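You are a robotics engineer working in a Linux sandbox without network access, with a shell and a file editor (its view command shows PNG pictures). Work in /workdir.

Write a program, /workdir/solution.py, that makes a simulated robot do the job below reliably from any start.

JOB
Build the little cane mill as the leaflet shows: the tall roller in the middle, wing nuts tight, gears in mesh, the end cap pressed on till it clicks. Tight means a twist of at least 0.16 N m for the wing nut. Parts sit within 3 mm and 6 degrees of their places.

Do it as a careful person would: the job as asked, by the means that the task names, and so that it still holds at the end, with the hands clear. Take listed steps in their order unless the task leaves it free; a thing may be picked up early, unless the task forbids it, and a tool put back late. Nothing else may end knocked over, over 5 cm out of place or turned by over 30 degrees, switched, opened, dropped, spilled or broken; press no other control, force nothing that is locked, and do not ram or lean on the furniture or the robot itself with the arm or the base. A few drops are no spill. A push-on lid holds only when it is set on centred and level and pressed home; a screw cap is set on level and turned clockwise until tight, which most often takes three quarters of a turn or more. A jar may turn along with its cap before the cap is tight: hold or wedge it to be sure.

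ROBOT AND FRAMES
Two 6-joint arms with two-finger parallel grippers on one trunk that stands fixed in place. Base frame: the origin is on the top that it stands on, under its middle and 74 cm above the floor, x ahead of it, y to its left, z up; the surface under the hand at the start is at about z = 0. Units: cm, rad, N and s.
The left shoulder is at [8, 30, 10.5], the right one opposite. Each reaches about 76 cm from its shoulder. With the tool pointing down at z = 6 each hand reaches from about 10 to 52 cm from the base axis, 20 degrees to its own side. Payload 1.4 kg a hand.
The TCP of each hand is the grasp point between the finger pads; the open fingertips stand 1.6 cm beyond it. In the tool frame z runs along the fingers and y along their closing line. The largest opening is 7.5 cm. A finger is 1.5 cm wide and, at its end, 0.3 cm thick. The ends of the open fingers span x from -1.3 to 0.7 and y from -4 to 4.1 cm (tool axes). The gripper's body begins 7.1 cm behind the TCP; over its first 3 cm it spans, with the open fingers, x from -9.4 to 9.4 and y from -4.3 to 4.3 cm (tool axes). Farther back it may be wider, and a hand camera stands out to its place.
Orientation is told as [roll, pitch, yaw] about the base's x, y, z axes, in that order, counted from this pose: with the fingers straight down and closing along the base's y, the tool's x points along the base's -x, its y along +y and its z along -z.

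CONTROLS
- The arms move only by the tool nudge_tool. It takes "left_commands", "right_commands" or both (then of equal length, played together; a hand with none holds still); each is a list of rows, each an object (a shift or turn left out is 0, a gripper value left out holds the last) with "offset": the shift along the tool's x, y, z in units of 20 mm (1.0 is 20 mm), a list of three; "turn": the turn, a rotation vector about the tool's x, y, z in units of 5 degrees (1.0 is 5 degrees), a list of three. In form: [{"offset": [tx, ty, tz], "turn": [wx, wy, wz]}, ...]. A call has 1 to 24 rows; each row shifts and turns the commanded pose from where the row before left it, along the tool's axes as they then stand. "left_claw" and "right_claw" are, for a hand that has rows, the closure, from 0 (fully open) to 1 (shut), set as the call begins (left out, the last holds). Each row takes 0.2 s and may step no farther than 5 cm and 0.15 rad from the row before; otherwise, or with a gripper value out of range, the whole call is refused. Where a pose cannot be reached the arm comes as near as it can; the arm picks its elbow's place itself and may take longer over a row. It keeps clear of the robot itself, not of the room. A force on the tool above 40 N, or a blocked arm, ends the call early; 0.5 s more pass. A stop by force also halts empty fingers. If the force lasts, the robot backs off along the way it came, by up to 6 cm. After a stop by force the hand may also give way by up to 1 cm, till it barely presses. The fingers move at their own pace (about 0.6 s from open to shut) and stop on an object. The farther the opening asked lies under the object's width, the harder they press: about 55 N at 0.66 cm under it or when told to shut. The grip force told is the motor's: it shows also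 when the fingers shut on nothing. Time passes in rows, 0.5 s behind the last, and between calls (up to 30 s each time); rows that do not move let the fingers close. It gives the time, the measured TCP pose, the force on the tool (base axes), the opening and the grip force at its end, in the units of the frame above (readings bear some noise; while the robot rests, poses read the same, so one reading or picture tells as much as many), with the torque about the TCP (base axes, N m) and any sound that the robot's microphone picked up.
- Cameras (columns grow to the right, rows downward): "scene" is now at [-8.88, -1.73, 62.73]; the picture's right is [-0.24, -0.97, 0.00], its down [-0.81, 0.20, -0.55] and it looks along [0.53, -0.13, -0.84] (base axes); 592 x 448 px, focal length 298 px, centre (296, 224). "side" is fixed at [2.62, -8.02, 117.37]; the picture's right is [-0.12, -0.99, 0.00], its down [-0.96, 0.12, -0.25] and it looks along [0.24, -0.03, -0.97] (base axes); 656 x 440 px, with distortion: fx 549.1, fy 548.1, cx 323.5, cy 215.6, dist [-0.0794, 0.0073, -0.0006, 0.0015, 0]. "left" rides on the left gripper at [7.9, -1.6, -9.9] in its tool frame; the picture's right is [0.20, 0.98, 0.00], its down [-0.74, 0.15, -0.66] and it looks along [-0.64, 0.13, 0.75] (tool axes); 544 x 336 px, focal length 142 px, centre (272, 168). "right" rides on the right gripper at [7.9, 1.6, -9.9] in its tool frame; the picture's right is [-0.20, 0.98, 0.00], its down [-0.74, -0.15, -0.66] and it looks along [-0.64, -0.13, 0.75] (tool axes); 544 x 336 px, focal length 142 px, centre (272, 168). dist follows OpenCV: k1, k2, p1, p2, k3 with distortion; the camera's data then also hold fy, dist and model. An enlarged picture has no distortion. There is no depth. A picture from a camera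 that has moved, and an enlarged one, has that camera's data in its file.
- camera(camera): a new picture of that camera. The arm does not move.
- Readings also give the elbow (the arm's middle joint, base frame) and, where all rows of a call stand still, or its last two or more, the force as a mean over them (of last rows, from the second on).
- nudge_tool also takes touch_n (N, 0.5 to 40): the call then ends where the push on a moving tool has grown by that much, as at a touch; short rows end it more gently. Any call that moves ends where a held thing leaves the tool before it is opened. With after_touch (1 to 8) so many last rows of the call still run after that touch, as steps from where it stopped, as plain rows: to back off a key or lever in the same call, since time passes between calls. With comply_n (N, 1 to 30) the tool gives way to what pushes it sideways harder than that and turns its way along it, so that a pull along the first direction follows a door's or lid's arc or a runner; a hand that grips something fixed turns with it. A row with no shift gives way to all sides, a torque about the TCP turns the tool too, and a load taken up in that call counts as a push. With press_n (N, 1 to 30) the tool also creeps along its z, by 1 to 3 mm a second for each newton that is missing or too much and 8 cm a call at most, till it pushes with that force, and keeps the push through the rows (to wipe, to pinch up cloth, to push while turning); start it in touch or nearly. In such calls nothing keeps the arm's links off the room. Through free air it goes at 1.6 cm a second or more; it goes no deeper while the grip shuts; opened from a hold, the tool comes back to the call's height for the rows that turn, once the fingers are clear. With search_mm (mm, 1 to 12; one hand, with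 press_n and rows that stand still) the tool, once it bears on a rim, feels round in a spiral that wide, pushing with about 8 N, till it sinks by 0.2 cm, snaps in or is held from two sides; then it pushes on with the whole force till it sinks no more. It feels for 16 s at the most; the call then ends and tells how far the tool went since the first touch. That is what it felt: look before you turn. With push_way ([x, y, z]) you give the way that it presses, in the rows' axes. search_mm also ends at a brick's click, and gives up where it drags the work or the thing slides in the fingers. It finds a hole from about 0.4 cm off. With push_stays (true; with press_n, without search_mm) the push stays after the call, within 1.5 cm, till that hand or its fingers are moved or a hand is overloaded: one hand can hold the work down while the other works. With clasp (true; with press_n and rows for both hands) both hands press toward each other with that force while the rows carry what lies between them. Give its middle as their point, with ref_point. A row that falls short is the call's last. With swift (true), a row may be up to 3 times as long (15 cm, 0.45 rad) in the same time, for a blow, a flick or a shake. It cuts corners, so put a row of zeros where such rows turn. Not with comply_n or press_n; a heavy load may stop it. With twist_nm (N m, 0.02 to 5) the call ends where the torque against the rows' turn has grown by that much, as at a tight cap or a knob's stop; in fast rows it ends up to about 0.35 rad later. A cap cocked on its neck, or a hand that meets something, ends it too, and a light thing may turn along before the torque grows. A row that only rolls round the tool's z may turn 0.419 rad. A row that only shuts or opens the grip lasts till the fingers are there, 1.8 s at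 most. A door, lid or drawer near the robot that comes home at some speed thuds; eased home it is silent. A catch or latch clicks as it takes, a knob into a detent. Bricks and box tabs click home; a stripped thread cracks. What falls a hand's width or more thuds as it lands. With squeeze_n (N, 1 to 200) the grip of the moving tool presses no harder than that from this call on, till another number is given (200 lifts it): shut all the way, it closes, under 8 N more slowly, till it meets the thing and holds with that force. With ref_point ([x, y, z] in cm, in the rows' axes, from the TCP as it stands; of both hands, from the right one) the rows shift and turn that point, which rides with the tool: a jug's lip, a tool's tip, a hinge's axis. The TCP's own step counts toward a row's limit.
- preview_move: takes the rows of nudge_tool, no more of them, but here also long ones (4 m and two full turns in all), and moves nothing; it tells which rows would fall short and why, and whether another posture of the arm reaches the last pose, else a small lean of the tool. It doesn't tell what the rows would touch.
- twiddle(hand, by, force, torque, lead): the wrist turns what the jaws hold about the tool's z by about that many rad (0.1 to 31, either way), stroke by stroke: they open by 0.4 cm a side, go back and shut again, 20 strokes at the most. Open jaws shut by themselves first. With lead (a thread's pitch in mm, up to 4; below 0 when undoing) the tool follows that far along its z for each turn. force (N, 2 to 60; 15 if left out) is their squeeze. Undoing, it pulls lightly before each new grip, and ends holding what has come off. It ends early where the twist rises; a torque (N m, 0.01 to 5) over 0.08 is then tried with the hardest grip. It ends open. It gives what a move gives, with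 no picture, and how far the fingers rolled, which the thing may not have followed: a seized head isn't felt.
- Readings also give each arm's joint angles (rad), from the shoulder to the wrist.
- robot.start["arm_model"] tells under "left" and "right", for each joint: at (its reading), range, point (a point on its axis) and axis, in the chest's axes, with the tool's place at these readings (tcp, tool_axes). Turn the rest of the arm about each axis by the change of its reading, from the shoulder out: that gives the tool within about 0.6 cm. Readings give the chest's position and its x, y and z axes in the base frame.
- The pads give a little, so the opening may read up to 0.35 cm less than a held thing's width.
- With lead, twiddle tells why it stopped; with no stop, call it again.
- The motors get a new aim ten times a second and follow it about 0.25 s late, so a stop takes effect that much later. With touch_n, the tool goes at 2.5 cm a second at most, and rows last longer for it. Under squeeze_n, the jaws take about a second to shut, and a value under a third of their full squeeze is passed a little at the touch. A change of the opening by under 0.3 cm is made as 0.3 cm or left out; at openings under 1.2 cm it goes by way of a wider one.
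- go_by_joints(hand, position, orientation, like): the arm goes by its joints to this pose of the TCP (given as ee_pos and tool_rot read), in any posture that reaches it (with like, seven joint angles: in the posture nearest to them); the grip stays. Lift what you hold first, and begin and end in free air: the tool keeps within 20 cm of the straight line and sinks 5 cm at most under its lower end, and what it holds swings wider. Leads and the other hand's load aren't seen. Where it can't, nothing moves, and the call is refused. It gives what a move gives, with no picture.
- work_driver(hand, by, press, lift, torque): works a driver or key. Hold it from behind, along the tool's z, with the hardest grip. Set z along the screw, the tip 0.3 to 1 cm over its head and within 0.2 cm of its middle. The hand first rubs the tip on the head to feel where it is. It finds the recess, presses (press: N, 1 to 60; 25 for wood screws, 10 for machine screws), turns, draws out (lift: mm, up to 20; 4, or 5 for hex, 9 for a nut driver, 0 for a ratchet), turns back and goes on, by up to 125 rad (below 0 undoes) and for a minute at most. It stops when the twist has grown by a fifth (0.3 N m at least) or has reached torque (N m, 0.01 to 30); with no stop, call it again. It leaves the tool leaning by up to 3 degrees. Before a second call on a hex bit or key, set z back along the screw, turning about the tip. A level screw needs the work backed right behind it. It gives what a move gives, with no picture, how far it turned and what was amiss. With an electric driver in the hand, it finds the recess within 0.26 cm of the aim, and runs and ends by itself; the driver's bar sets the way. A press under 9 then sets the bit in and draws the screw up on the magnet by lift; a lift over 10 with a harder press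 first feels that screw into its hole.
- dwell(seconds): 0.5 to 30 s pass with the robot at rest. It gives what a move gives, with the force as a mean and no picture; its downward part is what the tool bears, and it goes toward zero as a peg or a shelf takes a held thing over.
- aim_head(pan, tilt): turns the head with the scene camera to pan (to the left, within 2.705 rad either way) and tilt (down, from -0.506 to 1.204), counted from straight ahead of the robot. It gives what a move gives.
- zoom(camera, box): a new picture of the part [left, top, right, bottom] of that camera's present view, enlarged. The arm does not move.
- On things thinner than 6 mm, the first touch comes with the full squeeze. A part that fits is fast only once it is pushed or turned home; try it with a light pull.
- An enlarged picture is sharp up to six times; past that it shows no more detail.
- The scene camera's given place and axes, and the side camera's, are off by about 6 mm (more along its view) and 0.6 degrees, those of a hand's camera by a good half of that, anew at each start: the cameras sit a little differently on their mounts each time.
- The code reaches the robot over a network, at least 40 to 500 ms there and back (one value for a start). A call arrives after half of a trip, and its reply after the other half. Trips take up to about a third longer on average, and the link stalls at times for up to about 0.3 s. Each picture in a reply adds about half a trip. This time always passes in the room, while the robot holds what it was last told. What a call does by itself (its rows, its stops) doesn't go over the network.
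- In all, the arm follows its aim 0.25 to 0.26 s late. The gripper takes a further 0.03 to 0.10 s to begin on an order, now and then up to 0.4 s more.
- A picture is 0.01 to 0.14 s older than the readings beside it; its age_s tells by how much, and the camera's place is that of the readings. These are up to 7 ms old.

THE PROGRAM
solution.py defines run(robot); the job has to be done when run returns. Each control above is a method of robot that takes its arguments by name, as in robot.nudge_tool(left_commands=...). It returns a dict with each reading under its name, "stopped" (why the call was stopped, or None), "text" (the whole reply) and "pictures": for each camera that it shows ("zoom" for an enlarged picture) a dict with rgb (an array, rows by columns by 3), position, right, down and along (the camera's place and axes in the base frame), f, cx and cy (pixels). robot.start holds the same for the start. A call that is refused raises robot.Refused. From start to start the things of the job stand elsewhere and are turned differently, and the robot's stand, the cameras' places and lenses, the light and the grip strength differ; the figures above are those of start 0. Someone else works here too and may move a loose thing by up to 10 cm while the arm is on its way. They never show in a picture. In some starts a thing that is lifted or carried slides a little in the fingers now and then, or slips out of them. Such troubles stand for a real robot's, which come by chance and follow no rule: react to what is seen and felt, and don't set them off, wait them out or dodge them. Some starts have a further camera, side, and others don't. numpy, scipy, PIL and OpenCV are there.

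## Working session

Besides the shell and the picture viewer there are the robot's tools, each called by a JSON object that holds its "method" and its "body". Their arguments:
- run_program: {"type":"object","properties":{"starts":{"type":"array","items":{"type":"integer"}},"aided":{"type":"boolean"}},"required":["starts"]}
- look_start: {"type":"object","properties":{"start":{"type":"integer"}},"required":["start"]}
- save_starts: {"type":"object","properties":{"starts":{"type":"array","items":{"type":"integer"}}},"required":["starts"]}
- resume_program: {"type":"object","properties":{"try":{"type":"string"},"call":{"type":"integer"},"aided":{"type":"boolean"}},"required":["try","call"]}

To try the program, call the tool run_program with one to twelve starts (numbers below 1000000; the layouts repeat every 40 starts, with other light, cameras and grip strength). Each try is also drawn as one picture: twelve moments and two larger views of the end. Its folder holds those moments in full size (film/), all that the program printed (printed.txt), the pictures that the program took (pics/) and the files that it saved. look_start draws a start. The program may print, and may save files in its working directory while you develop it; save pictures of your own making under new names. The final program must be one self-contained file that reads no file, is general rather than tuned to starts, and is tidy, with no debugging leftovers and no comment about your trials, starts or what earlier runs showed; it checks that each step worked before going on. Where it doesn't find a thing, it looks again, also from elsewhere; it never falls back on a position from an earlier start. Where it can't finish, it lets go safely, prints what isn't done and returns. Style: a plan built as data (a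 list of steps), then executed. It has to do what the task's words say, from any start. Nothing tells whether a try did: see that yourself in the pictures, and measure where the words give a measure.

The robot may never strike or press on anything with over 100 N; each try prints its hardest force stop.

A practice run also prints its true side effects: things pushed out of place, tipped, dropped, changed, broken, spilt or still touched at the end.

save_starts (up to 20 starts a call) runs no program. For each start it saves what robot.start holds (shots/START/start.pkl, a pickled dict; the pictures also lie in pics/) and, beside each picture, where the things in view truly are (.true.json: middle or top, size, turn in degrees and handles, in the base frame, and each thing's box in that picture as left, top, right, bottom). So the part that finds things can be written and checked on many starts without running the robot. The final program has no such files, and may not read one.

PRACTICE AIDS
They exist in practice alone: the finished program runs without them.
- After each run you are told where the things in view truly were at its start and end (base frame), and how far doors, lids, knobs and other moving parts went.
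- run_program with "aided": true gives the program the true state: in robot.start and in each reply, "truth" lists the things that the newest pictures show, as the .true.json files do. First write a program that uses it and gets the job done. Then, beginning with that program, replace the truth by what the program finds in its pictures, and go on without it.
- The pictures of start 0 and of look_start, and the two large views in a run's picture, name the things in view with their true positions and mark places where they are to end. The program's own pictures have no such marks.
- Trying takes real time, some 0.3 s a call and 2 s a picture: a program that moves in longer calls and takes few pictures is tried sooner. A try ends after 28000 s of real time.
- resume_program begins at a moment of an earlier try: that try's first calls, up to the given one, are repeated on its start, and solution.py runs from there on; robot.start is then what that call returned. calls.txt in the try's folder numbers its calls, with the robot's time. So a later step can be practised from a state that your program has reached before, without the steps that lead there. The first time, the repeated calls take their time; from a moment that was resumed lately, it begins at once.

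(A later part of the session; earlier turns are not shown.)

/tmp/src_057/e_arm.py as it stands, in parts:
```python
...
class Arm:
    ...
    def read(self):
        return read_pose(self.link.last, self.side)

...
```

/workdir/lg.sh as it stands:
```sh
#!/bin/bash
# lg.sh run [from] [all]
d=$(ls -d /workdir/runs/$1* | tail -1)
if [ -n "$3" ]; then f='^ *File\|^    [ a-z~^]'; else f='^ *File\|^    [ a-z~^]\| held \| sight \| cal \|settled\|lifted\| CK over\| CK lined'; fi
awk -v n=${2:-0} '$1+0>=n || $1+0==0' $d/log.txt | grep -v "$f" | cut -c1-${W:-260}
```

{"method": "run_program", "body": {"starts": [299,301,302,305,307,308,309,311]}}

```text
start 299: the program ran to its end; ended at 1466 s after 1121 calls; force stops 0; side effects: none; picture: runs/057_start299/film.png
truly, at the start (base frame, cm): bronze bush middle [44.1, 21.0, 2.4], turned 54.0 degrees; side roller middle [33.8, 22.8, 5.9], turned -130.0 degrees; iron gear middle [48.3, -40.9, 2.4], turned -55.0 degrees; bronze bush middle [34.2, -2.6, 2.4], turned -152.0 degrees; king roller middle [52.2, 19.0, 8.8], turned -51.0 degrees; iron gear middle [47.5, -68.2, 1.9], turned 1.0 degrees; bronze bush middle [22.6, 14.3, 2.4], turned 146.0 degrees; side roller middle [56.8, 10.8, 2.8], turned -58.0 degrees; iron gear middle [36.8, -69.9, 1.2], turned -113.0 degrees; spacer tube middle [27.0, 6.0, 5.0], turned -90.0 degrees; spacer tube middle [27.0, -2.0, 5.0], turned -90.0 degrees; bridge plate middle [47.5, -22.0, 2.5], turned -90.0 degrees; mill crank middle [36.1, -50.5, 4.7], turned 13.0 degrees; wing nut middle [23.5, -42.0, 2.3], turned -13.0 degrees; wing nut middle [20.3, -62.3, 2.3], turned 75.0 degrees; end cap middle [26.2, -64.8, 2.0], turned -37.0 degrees
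truly, at the end (base frame, cm): bronze bush middle [32.5, -17.0, 3.5], turned -96.0 degrees; side roller middle [32.5, -27.0, 8.5], turned -106.0 degrees; iron gear middle [32.5, -22.0, 13.5], turned -90.0 degrees; bronze bush middle [32.4, -22.0, 3.5], turned 179.0 degrees; king roller middle [32.5, -22.0, 10.2], turned -89.0 degrees; iron gear middle [32.5, -17.0, 13.5], turned 15.0 degrees; bronze bush middle [32.5, -27.0, 3.5], turned 71.0 degrees; side roller middle [32.5, -17.0, 8.5], turned -163.0 degrees; iron gear middle [32.4, -27.0, 13.5], turned -46.0 degrees; spacer tube middle [32.5, -11.2, 7.5], turned -103.0 degrees; spacer tube middle [32.5, -32.8, 7.5], turned -147.0 degrees; bridge plate middle [32.5, -22.1, 11.8], turned -90.0 degrees; mill crank middle [38.4, -18.4, 17.8], turned 31.0 degrees; wing nut middle [32.5, -32.8, 13.3], turned -85.0 degrees; wing nut middle [32.5, -11.2, 13.3], turned 48.0 degrees; end cap middle [32.6, -22.0, 17.5], turned 37.0 degrees
The mill is built.

start 301: the program ran to its end; ended at 1610 s after 1102 calls; force stops 0; side effects: none; picture: runs/057_start301/film.png
truly, at the start (base frame, cm): bronze bush middle [34.3, 26.6, 1.2], turned 94.0 degrees; side roller middle [42.4, 20.8, 7.1], turned -106.0 degrees; iron gear middle [46.5, -42.0, 2.4], turned -90.0 degrees; bronze bush middle [22.4, 13.3, 2.4], turned -54.0 degrees; king roller middle [51.9, 14.3, 8.8], turned 27.0 degrees; iron gear middle [46.5, -51.0, 2.4], turned -90.0 degrees; bronze bush middle [40.4, 4.7, 2.4], turned 60.0 degrees; side roller middle [62.3, 5.5, 2.3], turned -91.0 degrees; iron gear middle [36.6, -68.0, 1.9], turned -101.0 degrees; spacer tube middle [27.0, 6.0, 5.0], turned -90.0 degrees; spacer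 tube middle [27.0, -2.0, 5.0], turned -90.0 degrees; bridge plate middle [47.5, -22.0, 2.5], turned -90.0 degrees; mill crank middle [40.6, -55.0, 4.7], turned 88.0 degrees; wing nut middle [17.2, -45.7, 1.1], turned -119.0 degrees; wing nut middle [29.2, -65.0, 2.3], turned 100.0 degrees; end cap middle [20.6, -55.0, 2.0], turned 169.0 degrees
truly, at the end (base frame, cm): bronze bush middle [32.5, -17.0, 3.5], turned -75.0 degrees; side roller middle [32.5, -26.9, 8.5], turned 134.0 degrees; iron gear middle [32.7, -22.0, 13.5], turned -90.0 degrees; bronze bush middle [32.5, -22.0, 3.5], turned -119.0 degrees; king roller middle [32.6, -22.0, 10.2], turned -30.0 degrees; iron gear middle [32.5, -26.9, 13.5], turned -46.0 degrees; bronze bush middle [32.5, -26.9, 3.5], turned 14.0 degrees; side roller middle [32.6, -17.0, 8.5], turned -43.0 degrees; iron gear middle [32.6, -17.0, 13.5], turned 15.0 degrees; spacer tube middle [32.5, -11.1, 7.5], turned -106.0 degrees; spacer tube middle [32.5, -32.8, 7.5], turned -146.0 degrees; bridge plate middle [32.6, -22.0, 11.8], turned -90.0 degrees; mill crank middle [38.7, -18.5, 17.8], turned 30.0 degrees; wing nut middle [32.5, -32.8, 13.3], turned -85.0 degrees; wing nut middle [32.5, -11.2, 13.3], turned 144.0 degrees; end cap middle [32.7, -21.9, 17.5], turned -116.0 degrees
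The mill is built.

start 302: the program ran to its end; ended at 1558 s after 1187 calls; force stops 0; side effects: none; picture: runs/057_start302/film.png
truly, at the start (base frame, cm): bronze bush middle [41.8, 18.4, 2.4], turned 156.0 degrees; side roller middle [51.5, 15.9, 7.1], turned -70.0 degrees; iron gear middle [46.5, -42.0, 2.4], turned -90.0 degrees; bronze bush middle [25.0, -6.2, 2.4], turned -84.0 degrees; king roller middle [46.5, -2.0, 8.9], turned -90.0 degrees; iron gear middle [37.0, -62.4, 2.4], turned -130.0 degrees; bronze bush middle [33.4, -1.8, 2.4], turned 136.0 degrees; side roller middle [62.0, 8.8, 2.3], turned -89.0 degrees; iron gear middle [47.1, -51.7, 2.4], turned 134.0 degrees; spacer tube middle [27.0, 6.0, 5.0], turned -90.0 degrees; spacer tube middle [27.0, -2.0, 5.0], turned -90.0 degrees; bridge plate middle [47.5, -22.0, 2.5], turned -90.0 degrees; mill crank middle [37.1, -48.9, 4.7], turned -70.0 degrees; wing nut middle [17.2, -42.7, 1.1], turned -143.0 degrees; wing nut middle [21.9, -58.2, 2.3], turned -143.0 degrees; end cap middle [30.0, -59.2, 2.0], turned 171.0 degrees
truly, at the end (base frame, cm): bronze bush middle [32.5, -17.0, 3.5], turned 38.0 degrees; side roller middle [32.5, -27.1, 8.5], turned -12.0 degrees; iron gear middle [32.5, -22.0, 13.5], turned -90.0 degrees; bronze bush middle [32.5, -27.1, 3.5], turned -144.0 degrees; king roller middle [32.5, -22.0, 10.2], turned -90.0 degrees; iron gear middle [32.5, -27.1, 13.5], turned -74.0 degrees; bronze bush middle [32.5, -22.0, 3.5], turned 111.0 degrees; side roller middle [32.6, -17.0, 8.5], turned -107.0 degrees; iron gear middle [32.6, -17.0, 13.5], turned -165.0 degrees; spacer tube middle [32.5, -11.2, 7.5], turned -118.0 degrees;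 spacer tube middle [32.6, -32.9, 7.5], turned -142.0 degrees; bridge plate middle [32.5, -22.1, 11.8], turned -90.0 degrees; mill crank middle [38.5, -18.6, 17.8], turned 30.0 degrees; wing nut middle [32.5, -11.2, 13.3], turned -127.0 degrees; wing nut middle [32.5, -32.8, 13.3], turned -176.0 degrees; end cap middle [32.6, -22.0, 17.5], turned -129.0 degrees
The mill is built.

start 305: the program ran to its end; ended at 1489 s after 1079 calls; force stops 0; side effects: none; picture: runs/057_start305/film.png
truly, at the start (base frame, cm): bronze bush middle [52.5, 12.6, 2.4], turned 38.0 degrees; side roller middle [38.5, 18.7, 7.1], turned 108.0 degrees; iron gear middle [42.6, -39.9, 2.4], turned 164.0 degrees; bronze bush middle [42.0, 12.9, 2.4], turned -4.0 degrees; king roller middle [56.1, -11.3, 2.3], turned -5.0 degrees; iron gear middle [46.5, -51.0, 2.4], turned -90.0 degrees; bronze bush middle [30.2, 13.8, 2.4], turned 75.0 degrees; side roller middle [46.5, 7.0, 7.2], turned -90.0 degrees; iron gear middle [35.9, -63.0, 2.4], turned 4.0 degrees; spacer tube middle [27.0, 6.0, 5.0], turned -90.0 degrees; spacer tube middle [27.0, -2.0, 5.0], turned -90.0 degrees; bridge plate middle [47.5, -22.0, 2.5], turned -90.0 degrees; mill crank middle [36.5, -50.7, 4.7], turned -90.0 degrees; wing nut middle [20.2, -32.0, 2.3], turned 41.0 degrees; wing nut middle [18.9, -59.4, 1.5], turned -26.0 degrees; end cap middle [26.0, -67.0, 1.3], turned -143.0 degrees
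truly, at the end (base frame, cm): bronze bush middle [32.5, -26.9, 3.5], turned -50.0 degrees; side roller middle [32.5, -17.0, 8.5], turned 47.0 degrees; iron gear middle [32.6, -22.0, 13.5], turned 151.0 degrees; bronze bush middle [32.5, -17.0, 3.5], turned -67.0 degrees; king roller middle [32.6, -22.0, 10.2], turned -30.0 degrees; iron gear middle [32.6, -26.9, 13.5], turned -74.0 degrees; bronze bush middle [32.5, -22.0, 3.5], turned 14.0 degrees; side roller middle [32.6, -26.9, 8.5], turned -74.0 degrees; iron gear middle [32.5, -17.0, 13.5], turned 105.0 degrees; spacer tube middle [32.5, -11.1, 7.5], turned -119.0 degrees; spacer tube middle [32.5, -32.8, 7.5], turned -146.0 degrees; bridge plate middle [32.5, -21.9, 11.8], turned -90.0 degrees; mill crank middle [38.6, -18.4, 17.8], turned 30.0 degrees; wing nut middle [32.5, -32.8, 13.3], turned 2.0 degrees; wing nut middle [32.5, -11.2, 13.3], turned 140.0 degrees; end cap middle [32.7, -21.9, 17.5], turned -50.0 degrees
The mill is built.

start 307: the program ran to its end; ended at 1633 s after 1119 calls; force stops 0; side effects: none; picture: runs/057_start307/film.png
truly, at the start (base frame, cm): bronze bush middle [35.7, 30.1, 2.4], turned 32.0 degrees; side roller middle [35.8, 24.9, 3.5], turned -82.0 degrees; iron gear middle [42.3, -33.4, 2.4], turned -79.0 degrees; bronze bush middle [24.9, 21.0, 2.4], turned 121.0 degrees; king roller middle [63.6, 19.0, 2.3], turned 90.0 degrees; iron gear middle [44.4, -50.6, 2.4], turned 115.0 degrees; bronze bush middle [35.8, 17.3, 2.4], turned 167.0 degrees; side roller middle [56.7, 11.9, 2.8], turned -56.0 degrees; iron gear middle [33.7, -56.7, 2.2], turned -83.0 degrees; spacer tube middle [27.0, 16.0, 5.0], turned -90.0 degrees; spacer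 tube middle [27.0, 8.0, 5.0], turned -90.0 degrees; bridge plate middle [47.5, -12.0, 2.5], turned -90.0 degrees; mill crank middle [36.5, -40.7, 4.7], turned -90.0 degrees; wing nut middle [20.9, -34.9, 2.3], turned -17.0 degrees; wing nut middle [30.7, -48.4, 2.3], turned 149.0 degrees; end cap middle [25.1, -45.6, 2.0], turned -67.0 degrees
truly, at the end (base frame, cm): bronze bush middle [32.5, -17.0, 3.5], turned -164.0 degrees; side roller middle [32.5, -17.0, 8.5], turned -44.0 degrees; iron gear middle [32.6, -11.9, 13.5], turned -90.0 degrees; bronze bush middle [32.5, -7.0, 3.5], turned 16.0 degrees; king roller middle [32.6, -12.0, 10.2], turned -30.0 degrees; iron gear middle [32.5, -17.0, 13.5], turned -165.0 degrees; bronze bush middle [32.5, -12.0, 3.5], turned 135.0 degrees; side roller middle [32.5, -7.0, 8.5], turned -133.0 degrees; iron gear middle [32.5, -6.9, 13.5], turned -15.0 degrees; spacer tube middle [32.6, -1.2, 7.5], turned -105.0 degrees; spacer tube middle [32.5, -22.7, 7.5], turned -134.0 degrees; bridge plate middle [32.5, -12.0, 11.8], turned -90.0 degrees; mill crank middle [38.6, -8.5, 17.8], turned 30.0 degrees; wing nut middle [32.5, -1.2, 13.3], turned -133.0 degrees; wing nut middle [32.5, -22.8, 13.3], turned 128.0 degrees; end cap middle [32.7, -11.9, 17.5], turned 7.0 degrees
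The mill is built.

start 308: the program ran to its end; ended at 1607 s after 1261 calls; force stops 0; side effects: none; picture: runs/057_start308/film.png
truly, at the start (base frame, cm): bronze bush middle [49.2, 29.6, 2.4], turned 92.0 degrees; side roller middle [43.0, 32.8, 5.9], turned -76.0 degrees; iron gear middle [46.5, -32.0, 2.4], turned -90.0 degrees; bronze bush middle [37.7, 20.8, 2.4], turned -4.0 degrees; king roller middle [46.5, 8.0, 8.9], turned -90.0 degrees; iron gear middle [46.0, -39.4, 2.4], turned -2.0 degrees; bronze bush middle [22.4, 23.9, 2.4], turned 47.0 degrees; side roller middle [50.9, 14.8, 7.1], turned -26.0 degrees; iron gear middle [33.2, -57.2, 2.1], turned 127.0 degrees; spacer tube middle [27.0, 16.0, 5.0], turned -90.0 degrees; spacer tube middle [27.0, 8.0, 5.0], turned -90.0 degrees; bridge plate middle [47.5, -12.0, 2.5], turned -90.0 degrees; mill crank middle [36.5, -40.7, 4.7], turned -90.0 degrees; wing nut middle [18.0, -10.1, 1.1], turned 161.0 degrees; wing nut middle [23.9, -40.4, 2.3], turned 52.0 degrees; end cap middle [23.2, -50.7, 2.0], turned -72.0 degrees
truly, at the end (base frame, cm): bronze bush middle [32.5, -7.0, 3.5], turned 17.0 degrees; side roller middle [32.4, -7.0, 8.5], turned -162.0 degrees; iron gear middle [32.5, -12.0, 13.5], turned -30.0 degrees; bronze bush middle [32.5, -12.0, 3.5], turned -39.0 degrees; king roller middle [32.5, -12.0, 10.2], turned 150.0 degrees; iron gear middle [32.6, -17.1, 13.5], turned 76.0 degrees; bronze bush middle [32.5, -17.0, 3.5], turned -103.0 degrees; side roller middle [32.6, -17.0, 8.5], turned -42.0 degrees; iron gear middle [32.4, -6.9, 13.5], turned -104.0 degrees; spacer tube middle [32.5, -1.2, 7.5], turned -120.0 degrees; spacer tube middle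 [32.5, -22.8, 7.5], turned -131.0 degrees; bridge plate middle [32.5, -12.1, 11.8], turned -90.0 degrees; mill crank middle [38.6, -8.6, 17.8], turned 30.0 degrees; wing nut middle [32.5, -1.2, 13.3], turned 48.0 degrees; wing nut middle [32.5, -22.8, 13.3], turned 34.0 degrees; end cap middle [32.6, -12.0, 17.5], turned 34.0 degrees
The mill is built.

start 309: the program ran to its end; ended at 1803 s after 1362 calls; force stops 0; side effects: none; picture: runs/057_start309/film.png
truly, at the start (base frame, cm): bronze bush middle [36.1, 29.1, 2.4], turned -130.0 degrees; side roller middle [42.6, 36.8, 2.3], turned -159.0 degrees; iron gear middle [39.6, -29.6, 2.4], turned -87.0 degrees; bronze bush middle [32.3, 9.5, 2.4], turned -127.0 degrees; king roller middle [41.1, 0.1, 3.5], turned 1.0 degrees; iron gear middle [48.2, -40.1, 2.4], turned -122.0 degrees; bronze bush middle [30.9, 24.5, 2.4], turned 90.0 degrees; side roller middle [57.7, 20.8, 2.3], turned 115.0 degrees; iron gear middle [48.0, -58.7, 1.8], turned -7.0 degrees; spacer tube middle [27.0, 16.0, 5.0], turned -90.0 degrees; spacer tube middle [27.0, 8.0, 5.0], turned -90.0 degrees; bridge plate middle [47.5, -12.0, 2.5], turned -90.0 degrees; mill crank middle [34.8, -45.8, 4.7], turned -84.0 degrees; wing nut middle [20.7, -34.2, 2.3], turned 9.0 degrees; wing nut middle [17.6, -43.5, 1.1], turned 4.0 degrees; end cap middle [29.5, -40.6, 2.0], turned 115.0 degrees
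truly, at the end (base frame, cm): bronze bush middle [32.5, -17.1, 3.5], turned 114.0 degrees; side roller middle [32.5, -17.1, 8.5], turned -43.0 degrees; iron gear middle [32.5, -17.0, 13.5], turned -106.0 degrees; bronze bush middle [32.5, -12.0, 3.5], turned -133.0 degrees; king roller middle [32.6, -12.0, 10.2], turned 150.0 degrees; iron gear middle [32.6, -12.0, 13.5], turned -90.0 degrees; bronze bush middle [32.5, -7.0, 3.5], turned 28.0 degrees; side roller middle [32.4, -7.0, 8.5], turned 47.0 degrees; iron gear middle [32.4, -7.0, 13.5], turned 45.0 degrees; spacer tube middle [32.5, -1.2, 7.5], turned 141.0 degrees; spacer tube middle [32.6, -22.8, 7.5], turned -133.0 degrees; bridge plate middle [32.5, -12.0, 11.8], turned -90.0 degrees; mill crank middle [38.6, -8.5, 17.8], turned 30.0 degrees; wing nut middle [32.5, -22.8, 13.3], turned 33.0 degrees; wing nut middle [32.5, -1.2, 13.3], turned -21.0 degrees; end cap middle [32.7, -11.9, 17.5], turned 156.0 degrees
The mill is built.

start 311: the program ran to its end; ended at 1612 s after 1276 calls; force stops 0; side effects: none; picture: runs/057_start311/film.png
truly, at the start (base frame, cm): bronze bush middle [52.1, 39.9, 2.4], turned -23.0 degrees; side roller middle [42.6, 46.6, 2.3], turned 24.0 degrees; iron gear middle [46.5, -22.0, 2.4], turned -90.0 degrees; bronze bush middle [23.6, 30.1, 2.4], turned 19.0 degrees; king roller middle [46.5, 18.0, 8.9], turned -90.0 degrees; iron gear middle [46.5, -31.0, 2.4], turned -90.0 degrees; bronze bush middle [39.9, 29.6, 2.4], turned 142.0 degrees; side roller middle [52.6, 26.5, 7.1], turned 174.0 degrees; iron gear middle [42.6, -44.9, 2.4], turned 85.0 degrees; spacer tube middle [27.0, 26.0, 5.0], turned -90.0 degrees; spacer tube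 middle [27.0, 18.0, 5.0], turned -90.0 degrees; bridge plate middle [47.5, -2.0, 2.5], turned -90.0 degrees; mill crank middle [36.5, -30.7, 4.7], turned -90.0 degrees; wing nut middle [18.4, -1.5, 1.1], turned -48.0 degrees; wing nut middle [22.0, -42.0, 2.3], turned 154.0 degrees; end cap middle [28.5, -42.9, 2.0], turned -62.0 degrees
truly, at the end (base frame, cm): bronze bush middle [32.5, 3.0, 3.5], turned -86.0 degrees; side roller middle [32.5, 3.0, 8.5], turned -102.0 degrees; iron gear middle [32.5, 3.1, 13.5], turned -44.0 degrees; bronze bush middle [32.5, -7.0, 3.5], turned -28.0 degrees; king roller middle [32.5, -1.9, 10.2], turned -90.0 degrees; iron gear middle [32.5, -1.9, 13.5], turned -30.0 degrees; bronze bush middle [32.5, -2.0, 3.5], turned 92.0 degrees; side roller middle [32.5, -7.0, 8.5], turned 76.0 degrees; iron gear middle [32.5, -7.0, 13.5], turned 135.0 degrees; spacer tube middle [32.6, 8.8, 7.5], turned -135.0 degrees; spacer tube middle [32.5, -12.7, 7.5], turned -1.0 degrees; bridge plate middle [32.6, -2.0, 11.8], turned -90.0 degrees; mill crank middle [38.5, 1.6, 17.8], turned 30.0 degrees; wing nut middle [32.5, -12.8, 13.3], turned 139.0 degrees; wing nut middle [32.5, 8.8, 13.3], turned 68.0 degrees; end cap middle [32.6, -1.8, 17.5], turned -3.0 degrees
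The mill is built.
```

```bash
cd /workdir; for d in runs/057*; do echo "== $d: $(cat $d/printed.txt | tail -2)"; grep -E "TROUBLE|GAVE|END" $d/log.txt | cut -c1-200; done
```

```text
== runs/057_start299: The mill is built.
1121 3426 END
== runs/057_start301: The mill is built.
1102 3731 END
== runs/057_start302: The mill is built.
 761 2300 TROUBLE the wing nut is no longer where it was 
1187 3835 END
== runs/057_start305: The mill is built.
 225  781 TROUBLE the bush is no longer where it was 
1079 3704 END
== runs/057_start307: The mill is built.
1119 3686 END
== runs/057_start308: The mill is built.
 417 1079 TROUBLE the side roller is no longer where it was 
1261 3760 END
== runs/057_start309: The mill is built.
 224  673 TROUBLE the left arm fell short of its way (stopped in row 4 (left hand): the held thing left the tool; the commanded pose is now the measured one) 
 410 1039 TROUBLE the right arm fell short of its way (stopped in row 14 (right hand): the held thing left the tool; the commanded pose is now the measured one) 
1362 4052 END
== runs/057_start311: The mill is built.
 337  815 TROUBLE the king roller in the hand can't be made out 
 847 2276 TROUBLE the wing nut is no longer where it was 
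1276 4018 END
```

View /workdir/runs/057_start309/film.png

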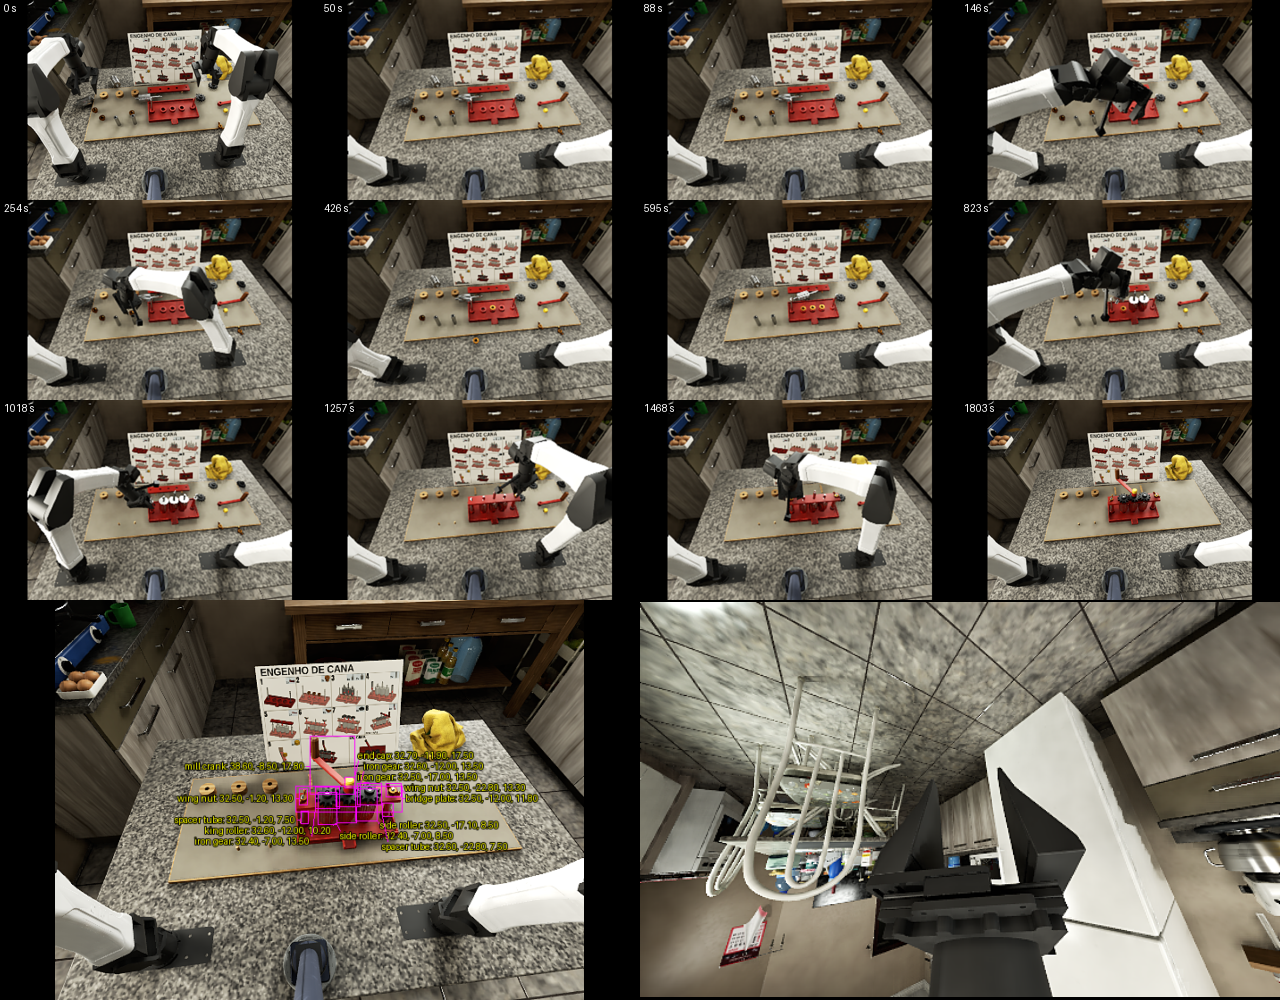

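```bash
cd /workdir && W=210 ./lg.sh 057_start311 295 all | awk '$1<400' | head -70
```

```text
 295  718 held bush [0.57 0.  ] [0.57 0.57 0.51] [263, 69, 188] place [0.06 0.03 0.04] [ 0.44 -1.86 -0.03] tool [ 0.03 -0.14  0.05] 0.1
 300  732 held bush [0.55 0.  ] [0.55 0.58 0.  ] [265, 159, 0] place [ 0.05 -0.01 -0.08] [-0.41 -0.11 -0.02] tool [ 0.06 -0.04  0.08] 0.1
 300  732 CK over put in the left bush
 304  736 held bush [0.53 0.45] [0.55 0.5  0.54 0.  ] [264, 264, 162, 0] place [-0.03  0.01  0.05] [-0.14 -0.01  0.01] tool [0.05 0.03 0.14] 0.4
 304  736   off [-0.13 -0.02  1.3 ] [-0.76  0.01  0.  ]
 310  743 held bush [0.55 0.45] [0.55 0.54 0.51 0.  ] [264, 264, 180, 0] place [0. 0. 0.] [ 0.02 -0.04  0.  ] tool [-0.08 -0.07 -0.08] 0.3
 310  743   off [-0.08  0.05  0.2 ] [-0.01 -0.07 -0.  ]
 310  743 CK lined
 311  746    down 0 [-0.03  0.02  1.19] [ 0.08 -0.09  0.01] [-0.4, 0.5, 1.2] 
 312  750    down 0 [-0.04  0.01  0.15] [ 0.04 -0.05 -0.  ] [0.1, 0.0, 0.9] 
 313  753    down 0 [-0.04  0.11  0.03] [0.12 0.04 0.  ] [1.3, -1.4, 0.6] 
 314  758    down 3 [-0.05  0.08 -0.03] [ 0.2   0.05 -0.22] [1.1, -0.8, 2.5] 
 316  765 opened [-0.09  0.04 -0.04] [0.08 0.21 0.38]
 320  768 seen bush [0.59 0.49] [0.59 0.68 0.55] [294, 239, 14] place [ 0.03  0.03 -0.01] [-0.78 -0.13 -0.  ] tool [ 0.04  0.   -0.  ] 0.1
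 320  768 TRUE 
 322  770 mill 0.55 [450, 450] [-0.03 -0.01  0.  ] -0.06
 322  770 CK step put in the tall roller
 322  773 route put in the tall roller left 1.3 [13.96 19.99  7.69] tilt 0 w 4.65 lean 20 [0.   0.3  5.72]
 327  782 sight king roller [0.5  0.46 0.  ] [332, 72, 0] part [ 0.01  0.03 -0.01] tool [0.11 0.07 0.3 ]
 330  785 at grip None [ 0.03 -0.03  0.05] open 6.44/6.40 [0.0, -0.4, 0.4]
 331  791 gripped 4.62 of 4.65 57.8 [1.7, -0.4, -0.7]
 332  800 lifted [-2.9, 1.7, -5.7] 4.62 [0.22 0.1  3.46] [-0.1  -0.08 -0.03 -0.29 -1.09  0.11]
 337  811 held king roller [0.23 0.  ] [0.23 0.04 0.  ] [310, 67, 0] place [-0.37  0.1  -0.12] [ 2.24  4.64 -0.27] tool [0.03 0.05 0.04] 0.0
 337  811 held king roller [0.22 0.  ] [0.22 0.18 0.  ] [289, 38, 0] place [-0.03  0.01  0.05] [-9.54 -5.11  0.66] tool [ 0.04 -0.08  0.01] 0.0
 337  812 held king roller [0.21 0.  ] [0.21 0.13 0.  ] [324, 37, 0] place [-0.16  0.05 -0.26] [-7.   -1.85  0.36] tool [ 0.05 -0.32 -0.05] 0.1
 337  812 held king roller [0.36 0.  ] [0.36 0.5  0.  ] [374, 80, 0] place [-0.63  0.04  0.93] [-1.75  0.12  0.14] tool [-0.06  0.07 -0.1 ] 0.2
 337  812 held king roller [0.36 0.  ] [0.36 0.52 0.  ] [367, 84, 0] place [-0.4   0.05  0.18] [-1.77  1.07  0.19] tool [-0.05  0.09 -0.15] 0.3
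 337  812 held king roller [0.36 0.  ] [0.36 0.5  0.  ] [367, 81, 0] place [-0.06  0.05 -0.72] [-1.76  1.18  0.2 ] tool [0.11 0.13 0.05] 0.1
 337  813 held king roller [0.35 0.  ] [0.35 0.52 0.  ] [364, 84, 0] place [ 0.25  0.04 -1.57] [-1.96  1.28  0.21] tool [ 0.02  0.13 -0.06] 0.3
 337  813 held king roller [0.23 0.  ] [0.23 0.12 0.  ] [228, 34, 0] place [ 0.15  0.14 -0.49] [-8.78  3.11 -0.05] tool [-0.01 -0.36 -0.13] 0.1
 337  813 held king roller [0.22 0.  ] [0.22 0.15 0.  ] [284, 64, 0] place [-0.69  0.02 -0.21] [ 7.06 -1.13  0.2 ] tool [-0.12 -0.05 -0.12] 0.1
 337  813 held king roller [0.22 0.  ] [0.22 0.11 0.  ] [137, 26, 0] place [-0.62 -0.23 -0.79] [-5.01 -5.    0.16] tool [ 0.09 -0.13  0.05] 0.0
 337  814 held king roller [0.19 0.  ] [0.19 0.15 0.  ] [301, 45, 0] place [-0.54  0.18 -0.55] [10.83  2.44  0.27] tool [ 0.05 -0.03  0.16] 0.2
 337  814 held king roller [0.21 0.  ] [0.21 0.35 0.  ] [308, 17, 0] place [-0.01 -0.19  0.45] [  7.16 -11.35   0.64] tool [ 0.15 -0.05  0.14] 0.0
 337  815 held king roller [0.16 0.  ] [0.16 0.14 0.  ] [330, 21, 0] place [0.76 0.09 0.35] [2.23 0.4  0.22] tool [0.06 0.03 0.08] 0.2
 337  815 held king roller [0.23 0.  ] [0.23 0.04 0.  ] [310, 67, 0] place [-0.37  0.1  -0.12] [ 2.24  4.64 -0.27] tool [0.03 0.05 0.04] 0.0
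 337  815 TROUBLE the king roller in the hand can't be made out 
 337  815 CK step put in the tall roller
 340  834 held king roller [0.23 0.  ] [0.23 0.03 0.  ] [308, 69, 0] place [-0.37  0.1  -0.16] [ 2.43  4.79 -0.29] tool [-0.01  0.01 -0.01] 0.0
 340  834 held king roller [0.22 0.  ] [0.22 0.13 0.  ] [293, 55, 0] place [-0.03 -0.04 -0.01] [-9.25 -4.16  0.4 ] tool [-0.14  0.05 -0.12] 0.1
 340  834 held king roller [0.22 0.  ] [0.22 0.18 0.  ] [276, 51, 0] place [-0.17  0.14  0.41] [-10.55  -3.64   0.79] tool [-0.08 -0.26 -0.13] 0.1
 340  835 held king roller [0.36 0.  ] [0.36 0.5  0.  ] [373, 80, 0] place [-0.63  0.04  0.93] [-1.74  0.13  0.13] tool [-0.06  0.07 -0.1 ] 0.2
 340  835 held king roller [0.36 0.  ] [0.36 0.5  0.  ] [367, 80, 0] place [-0.4   0.04  0.19] [-1.77  1.18  0.19] tool [0.1  0.12 0.03] 0.1
 340  835 held king roller [0.35 0.  ] [0.35 0.51 0.  ] [365, 84, 0] place [-0.08  0.04 -0.69] [-1.88  1.24  0.2 ] tool [-0.04  0.1  -0.07] 0.3
 340  836 held king roller [0.32 0.  ] [0.32 0.25 0.  ] [339, 106, 0] place [-0.19  0.08 -0.62] [0.57 2.29 0.53] tool [-0.12  0.09 -0.12] 0.5
 340  836 held king roller [0.23 0.  ] [0.23 0.2  0.  ] [264, 43, 0] place [ 0.14  0.12 -0.  ] [-11.28   2.65   0.05] tool [-0.06 -0.35 -0.18] 0.1
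 340  836 held king roller [0.21 0.  ] [0.21 0.15 0.  ] [286, 61, 0] place [-0.69  0.04 -0.21] [ 7.24 -1.21  0.25] tool [-0.14 -0.06 -0.12] 0.1
 340  836 held king roller [0.21 0.  ] [0.21 0.13 0.  ] [148, 40, 0] place [-1.03 -0.37 -0.51] [-7.   -3.04 -0.63] tool [-0.03 -0.32 -0.15] 0.0
 340  837 held king roller [0.2 0. ] [0.2  0.17 0.  ] [301, 42, 0] place [-0.54  0.18 -0.55] [10.84  2.45  0.27] tool [ 0.06 -0.04  0.14] 0.1
 340  837 held king roller [0.22 0.  ] [0.22 0.35 0.  ] [309, 17, 0] place [-0.05 -0.19  0.48] [  7.09 -11.7    0.66] tool [ 0.15 -0.01  0.16] 0.0
 340  837 held king roller [0.17 0.  ] [0.17 0.13 0.15] [359, 19, 29] place [ 0.14  0.47 -0.23] [12.91  5.1   0.77] tool [-0.29 -0.22  0.14] 0.5
 340  837 held king roller [0.23 0.  ] [0.23 0.03 0.  ] [308, 69, 0] place [-0.37  0.1  -0.16] [ 2.43  4.79 -0.29] tool [-0.01  0.01 -0.01] 0.0
 343  859    down 0 [-0.09  0.06  4.85] [-0.34  0.35 -0.  ] [4.0, -1.9, -2.8] 
 344  861    down 0 [ 0.03 -0.    3.82] [-0.4   0.14 -0.13] [0.0, 0.2, -2.8] 
 345  865    down 0 [0.04 0.14 2.84] [ 0.01  0.04 -0.1 ] [1.3, -0.8, -0.6] 
 346  872    down 0 [0.23 0.57 2.65] [ 1.34 -1.11 -0.17] [0.8, -5.2, 8.4] 
 347  877    down 3 [0.22 0.43 2.71] [ 0.82 -0.41  0.27] [-4.4, 2.1, -2.4] 
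 349  883 opened [ 0.08 -0.05  0.07] [-0.08 -0.35 -0.12]
 354  892 mill 0.56 [450, 450] [-0.03 -0.01  0.  ] -0.04
 356  894    still bridge 0.82 [300, 300] [0. 0. 0.]
 358  895    still crank 0.50 [300, 300] [ 0.02 -0.02 -0.02]
 360  896    still wing nut 0.55 [227, 230] [ 0.    0.   -0.01]
 362  898    still wing nut 0.51 [218, 237] [-0. -0. -0.]
 364  899    still end cap 0.60 [131, 259] [ 0. -0. -0.]
 366  900    still side roller 0.45 [300, 300] [-0.02 -0.01  0.01]
 368  901    still king roller 0.44 [300, 300] [-0.1  -0.02  0.01]
 370  903    still side roller 0.47 [300, 300] [-0.03 -0.02  0.03]
 372  904    still gear 0.57 [259, 278] [-0.02  0.    0.01]
 374  905    still gear 0.57 [192, 274] [-0.01  0.01  0.02]
 376  906    still spacer 0.64 [295, 295] [-0. -0.  0.]
```

```bash
cd /workdir && cat > tmp/weak.py <<'EOF'
import sys, glob, re
for d in sorted(glob.glob('/workdir/runs/%s*' % sys.argv[1])):
    L = open(d + '/log.txt').read().splitlines()
    step, rows = 'ready', {}
    for l in L:
        m = re.search(r'CK step (.*)', l)
        if m: step = m.group(1)
        r = rows.setdefault(step, dict(lined=0, routes=0, force=0, offs=0, shove=0, eased=0, strokes=0, low=[], press=0, unseen=0))
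        r['lined'] += 'CK lined' in l; r['routes'] += ' route ' in l; r['offs'] += '  off [' in l; r['shove'] += ' shove ' in l; r['eased'] += ' eased ' in l; r['strokes'] += ' stroke ' in l
        m = re.search(r' down (\d+)', l)
        if m: r['force'] = max(r['force'], int(m.group(1)))
        m = re.search(r' press (\d+)', l)
        if m: r['press'] = max(r['press'], int(m.group(1)))
        m = re.search(r' (held|seen) [a-z ]+\[([-\d. ]+)\]', l)
        if m and float(m.group(2).split()[0]) < 0.33: r['low'].append(float(m.group(2).split()[0]))
    print('==', d.rsplit('/')[-1])
    for s, r in rows.items():
        notes = []
        if r['lined'] > (2 if 'bridge' in s else 1): notes.append('lined %d' % r['lined'])
        if r['routes'] > 2: notes.append('routes %d' % r['routes'])
        if r['force'] > 6: notes.append('force %d' % r['force'])
        if r['offs'] > (9 if 'bridge' in s else 5): notes.append('offs %d' % r['offs'])
        if r['shove']: notes.append('shove %d' % r['shove'])
        if r['eased'] > 1: notes.append('eased %d' % r['eased'])
        if r['strokes'] > 14: notes.append('strokes %d' % r['strokes'])
        if r['press']: notes.append('press %d' % r['press'])
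        if r['low']: notes.append('low x%d' % len(r['low']))
        if notes: print('   ', s, ':', ', '.join(notes))
EOF
python3 tmp/weak.py 057
```

```text
== 057_start299
    put in the left roller : low x15
    tighten the right wing nut : strokes 19
    tighten the left wing nut : strokes 19
    put on the middle gear : routes 3
    press on the end cap : press 24
== 057_start301
    put in the right roller : lined 2
    tighten the right wing nut : strokes 19
    tighten the left wing nut : strokes 19
    press on the end cap : press 6
== 057_start302
    put in the right roller : lined 2
    put on the right spacer : lined 2, force 12
    tighten the right wing nut : strokes 19
    tighten the left wing nut : strokes 19
    press on the end cap : press 27
== 057_start305
    tighten the right wing nut : strokes 19
    tighten the left wing nut : strokes 19
    press on the end cap : press 24
== 057_start307
    put in the right roller : lined 2
    tighten the right wing nut : strokes 19
    tighten the left wing nut : strokes 19
    press on the end cap : press 15
== 057_start308
    put in the right roller : routes 6
    tighten the right wing nut : strokes 19
    tighten the left wing nut : strokes 19
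    press on the end cap : press 9, low x11
== 057_start309
    put in the right bush : routes 3
    put in the right roller : lined 2
    tighten the right wing nut : strokes 19
    tighten the left wing nut : strokes 19
    press on the end cap : lined 2, press 27
== 057_start311
    put in the tall roller : low x21
    put in the left roller : lined 2
    tighten the right wing nut : strokes 19
    tighten the left wing nut : strokes 19
    press on the end cap : lined 2, press 21, low x10
```

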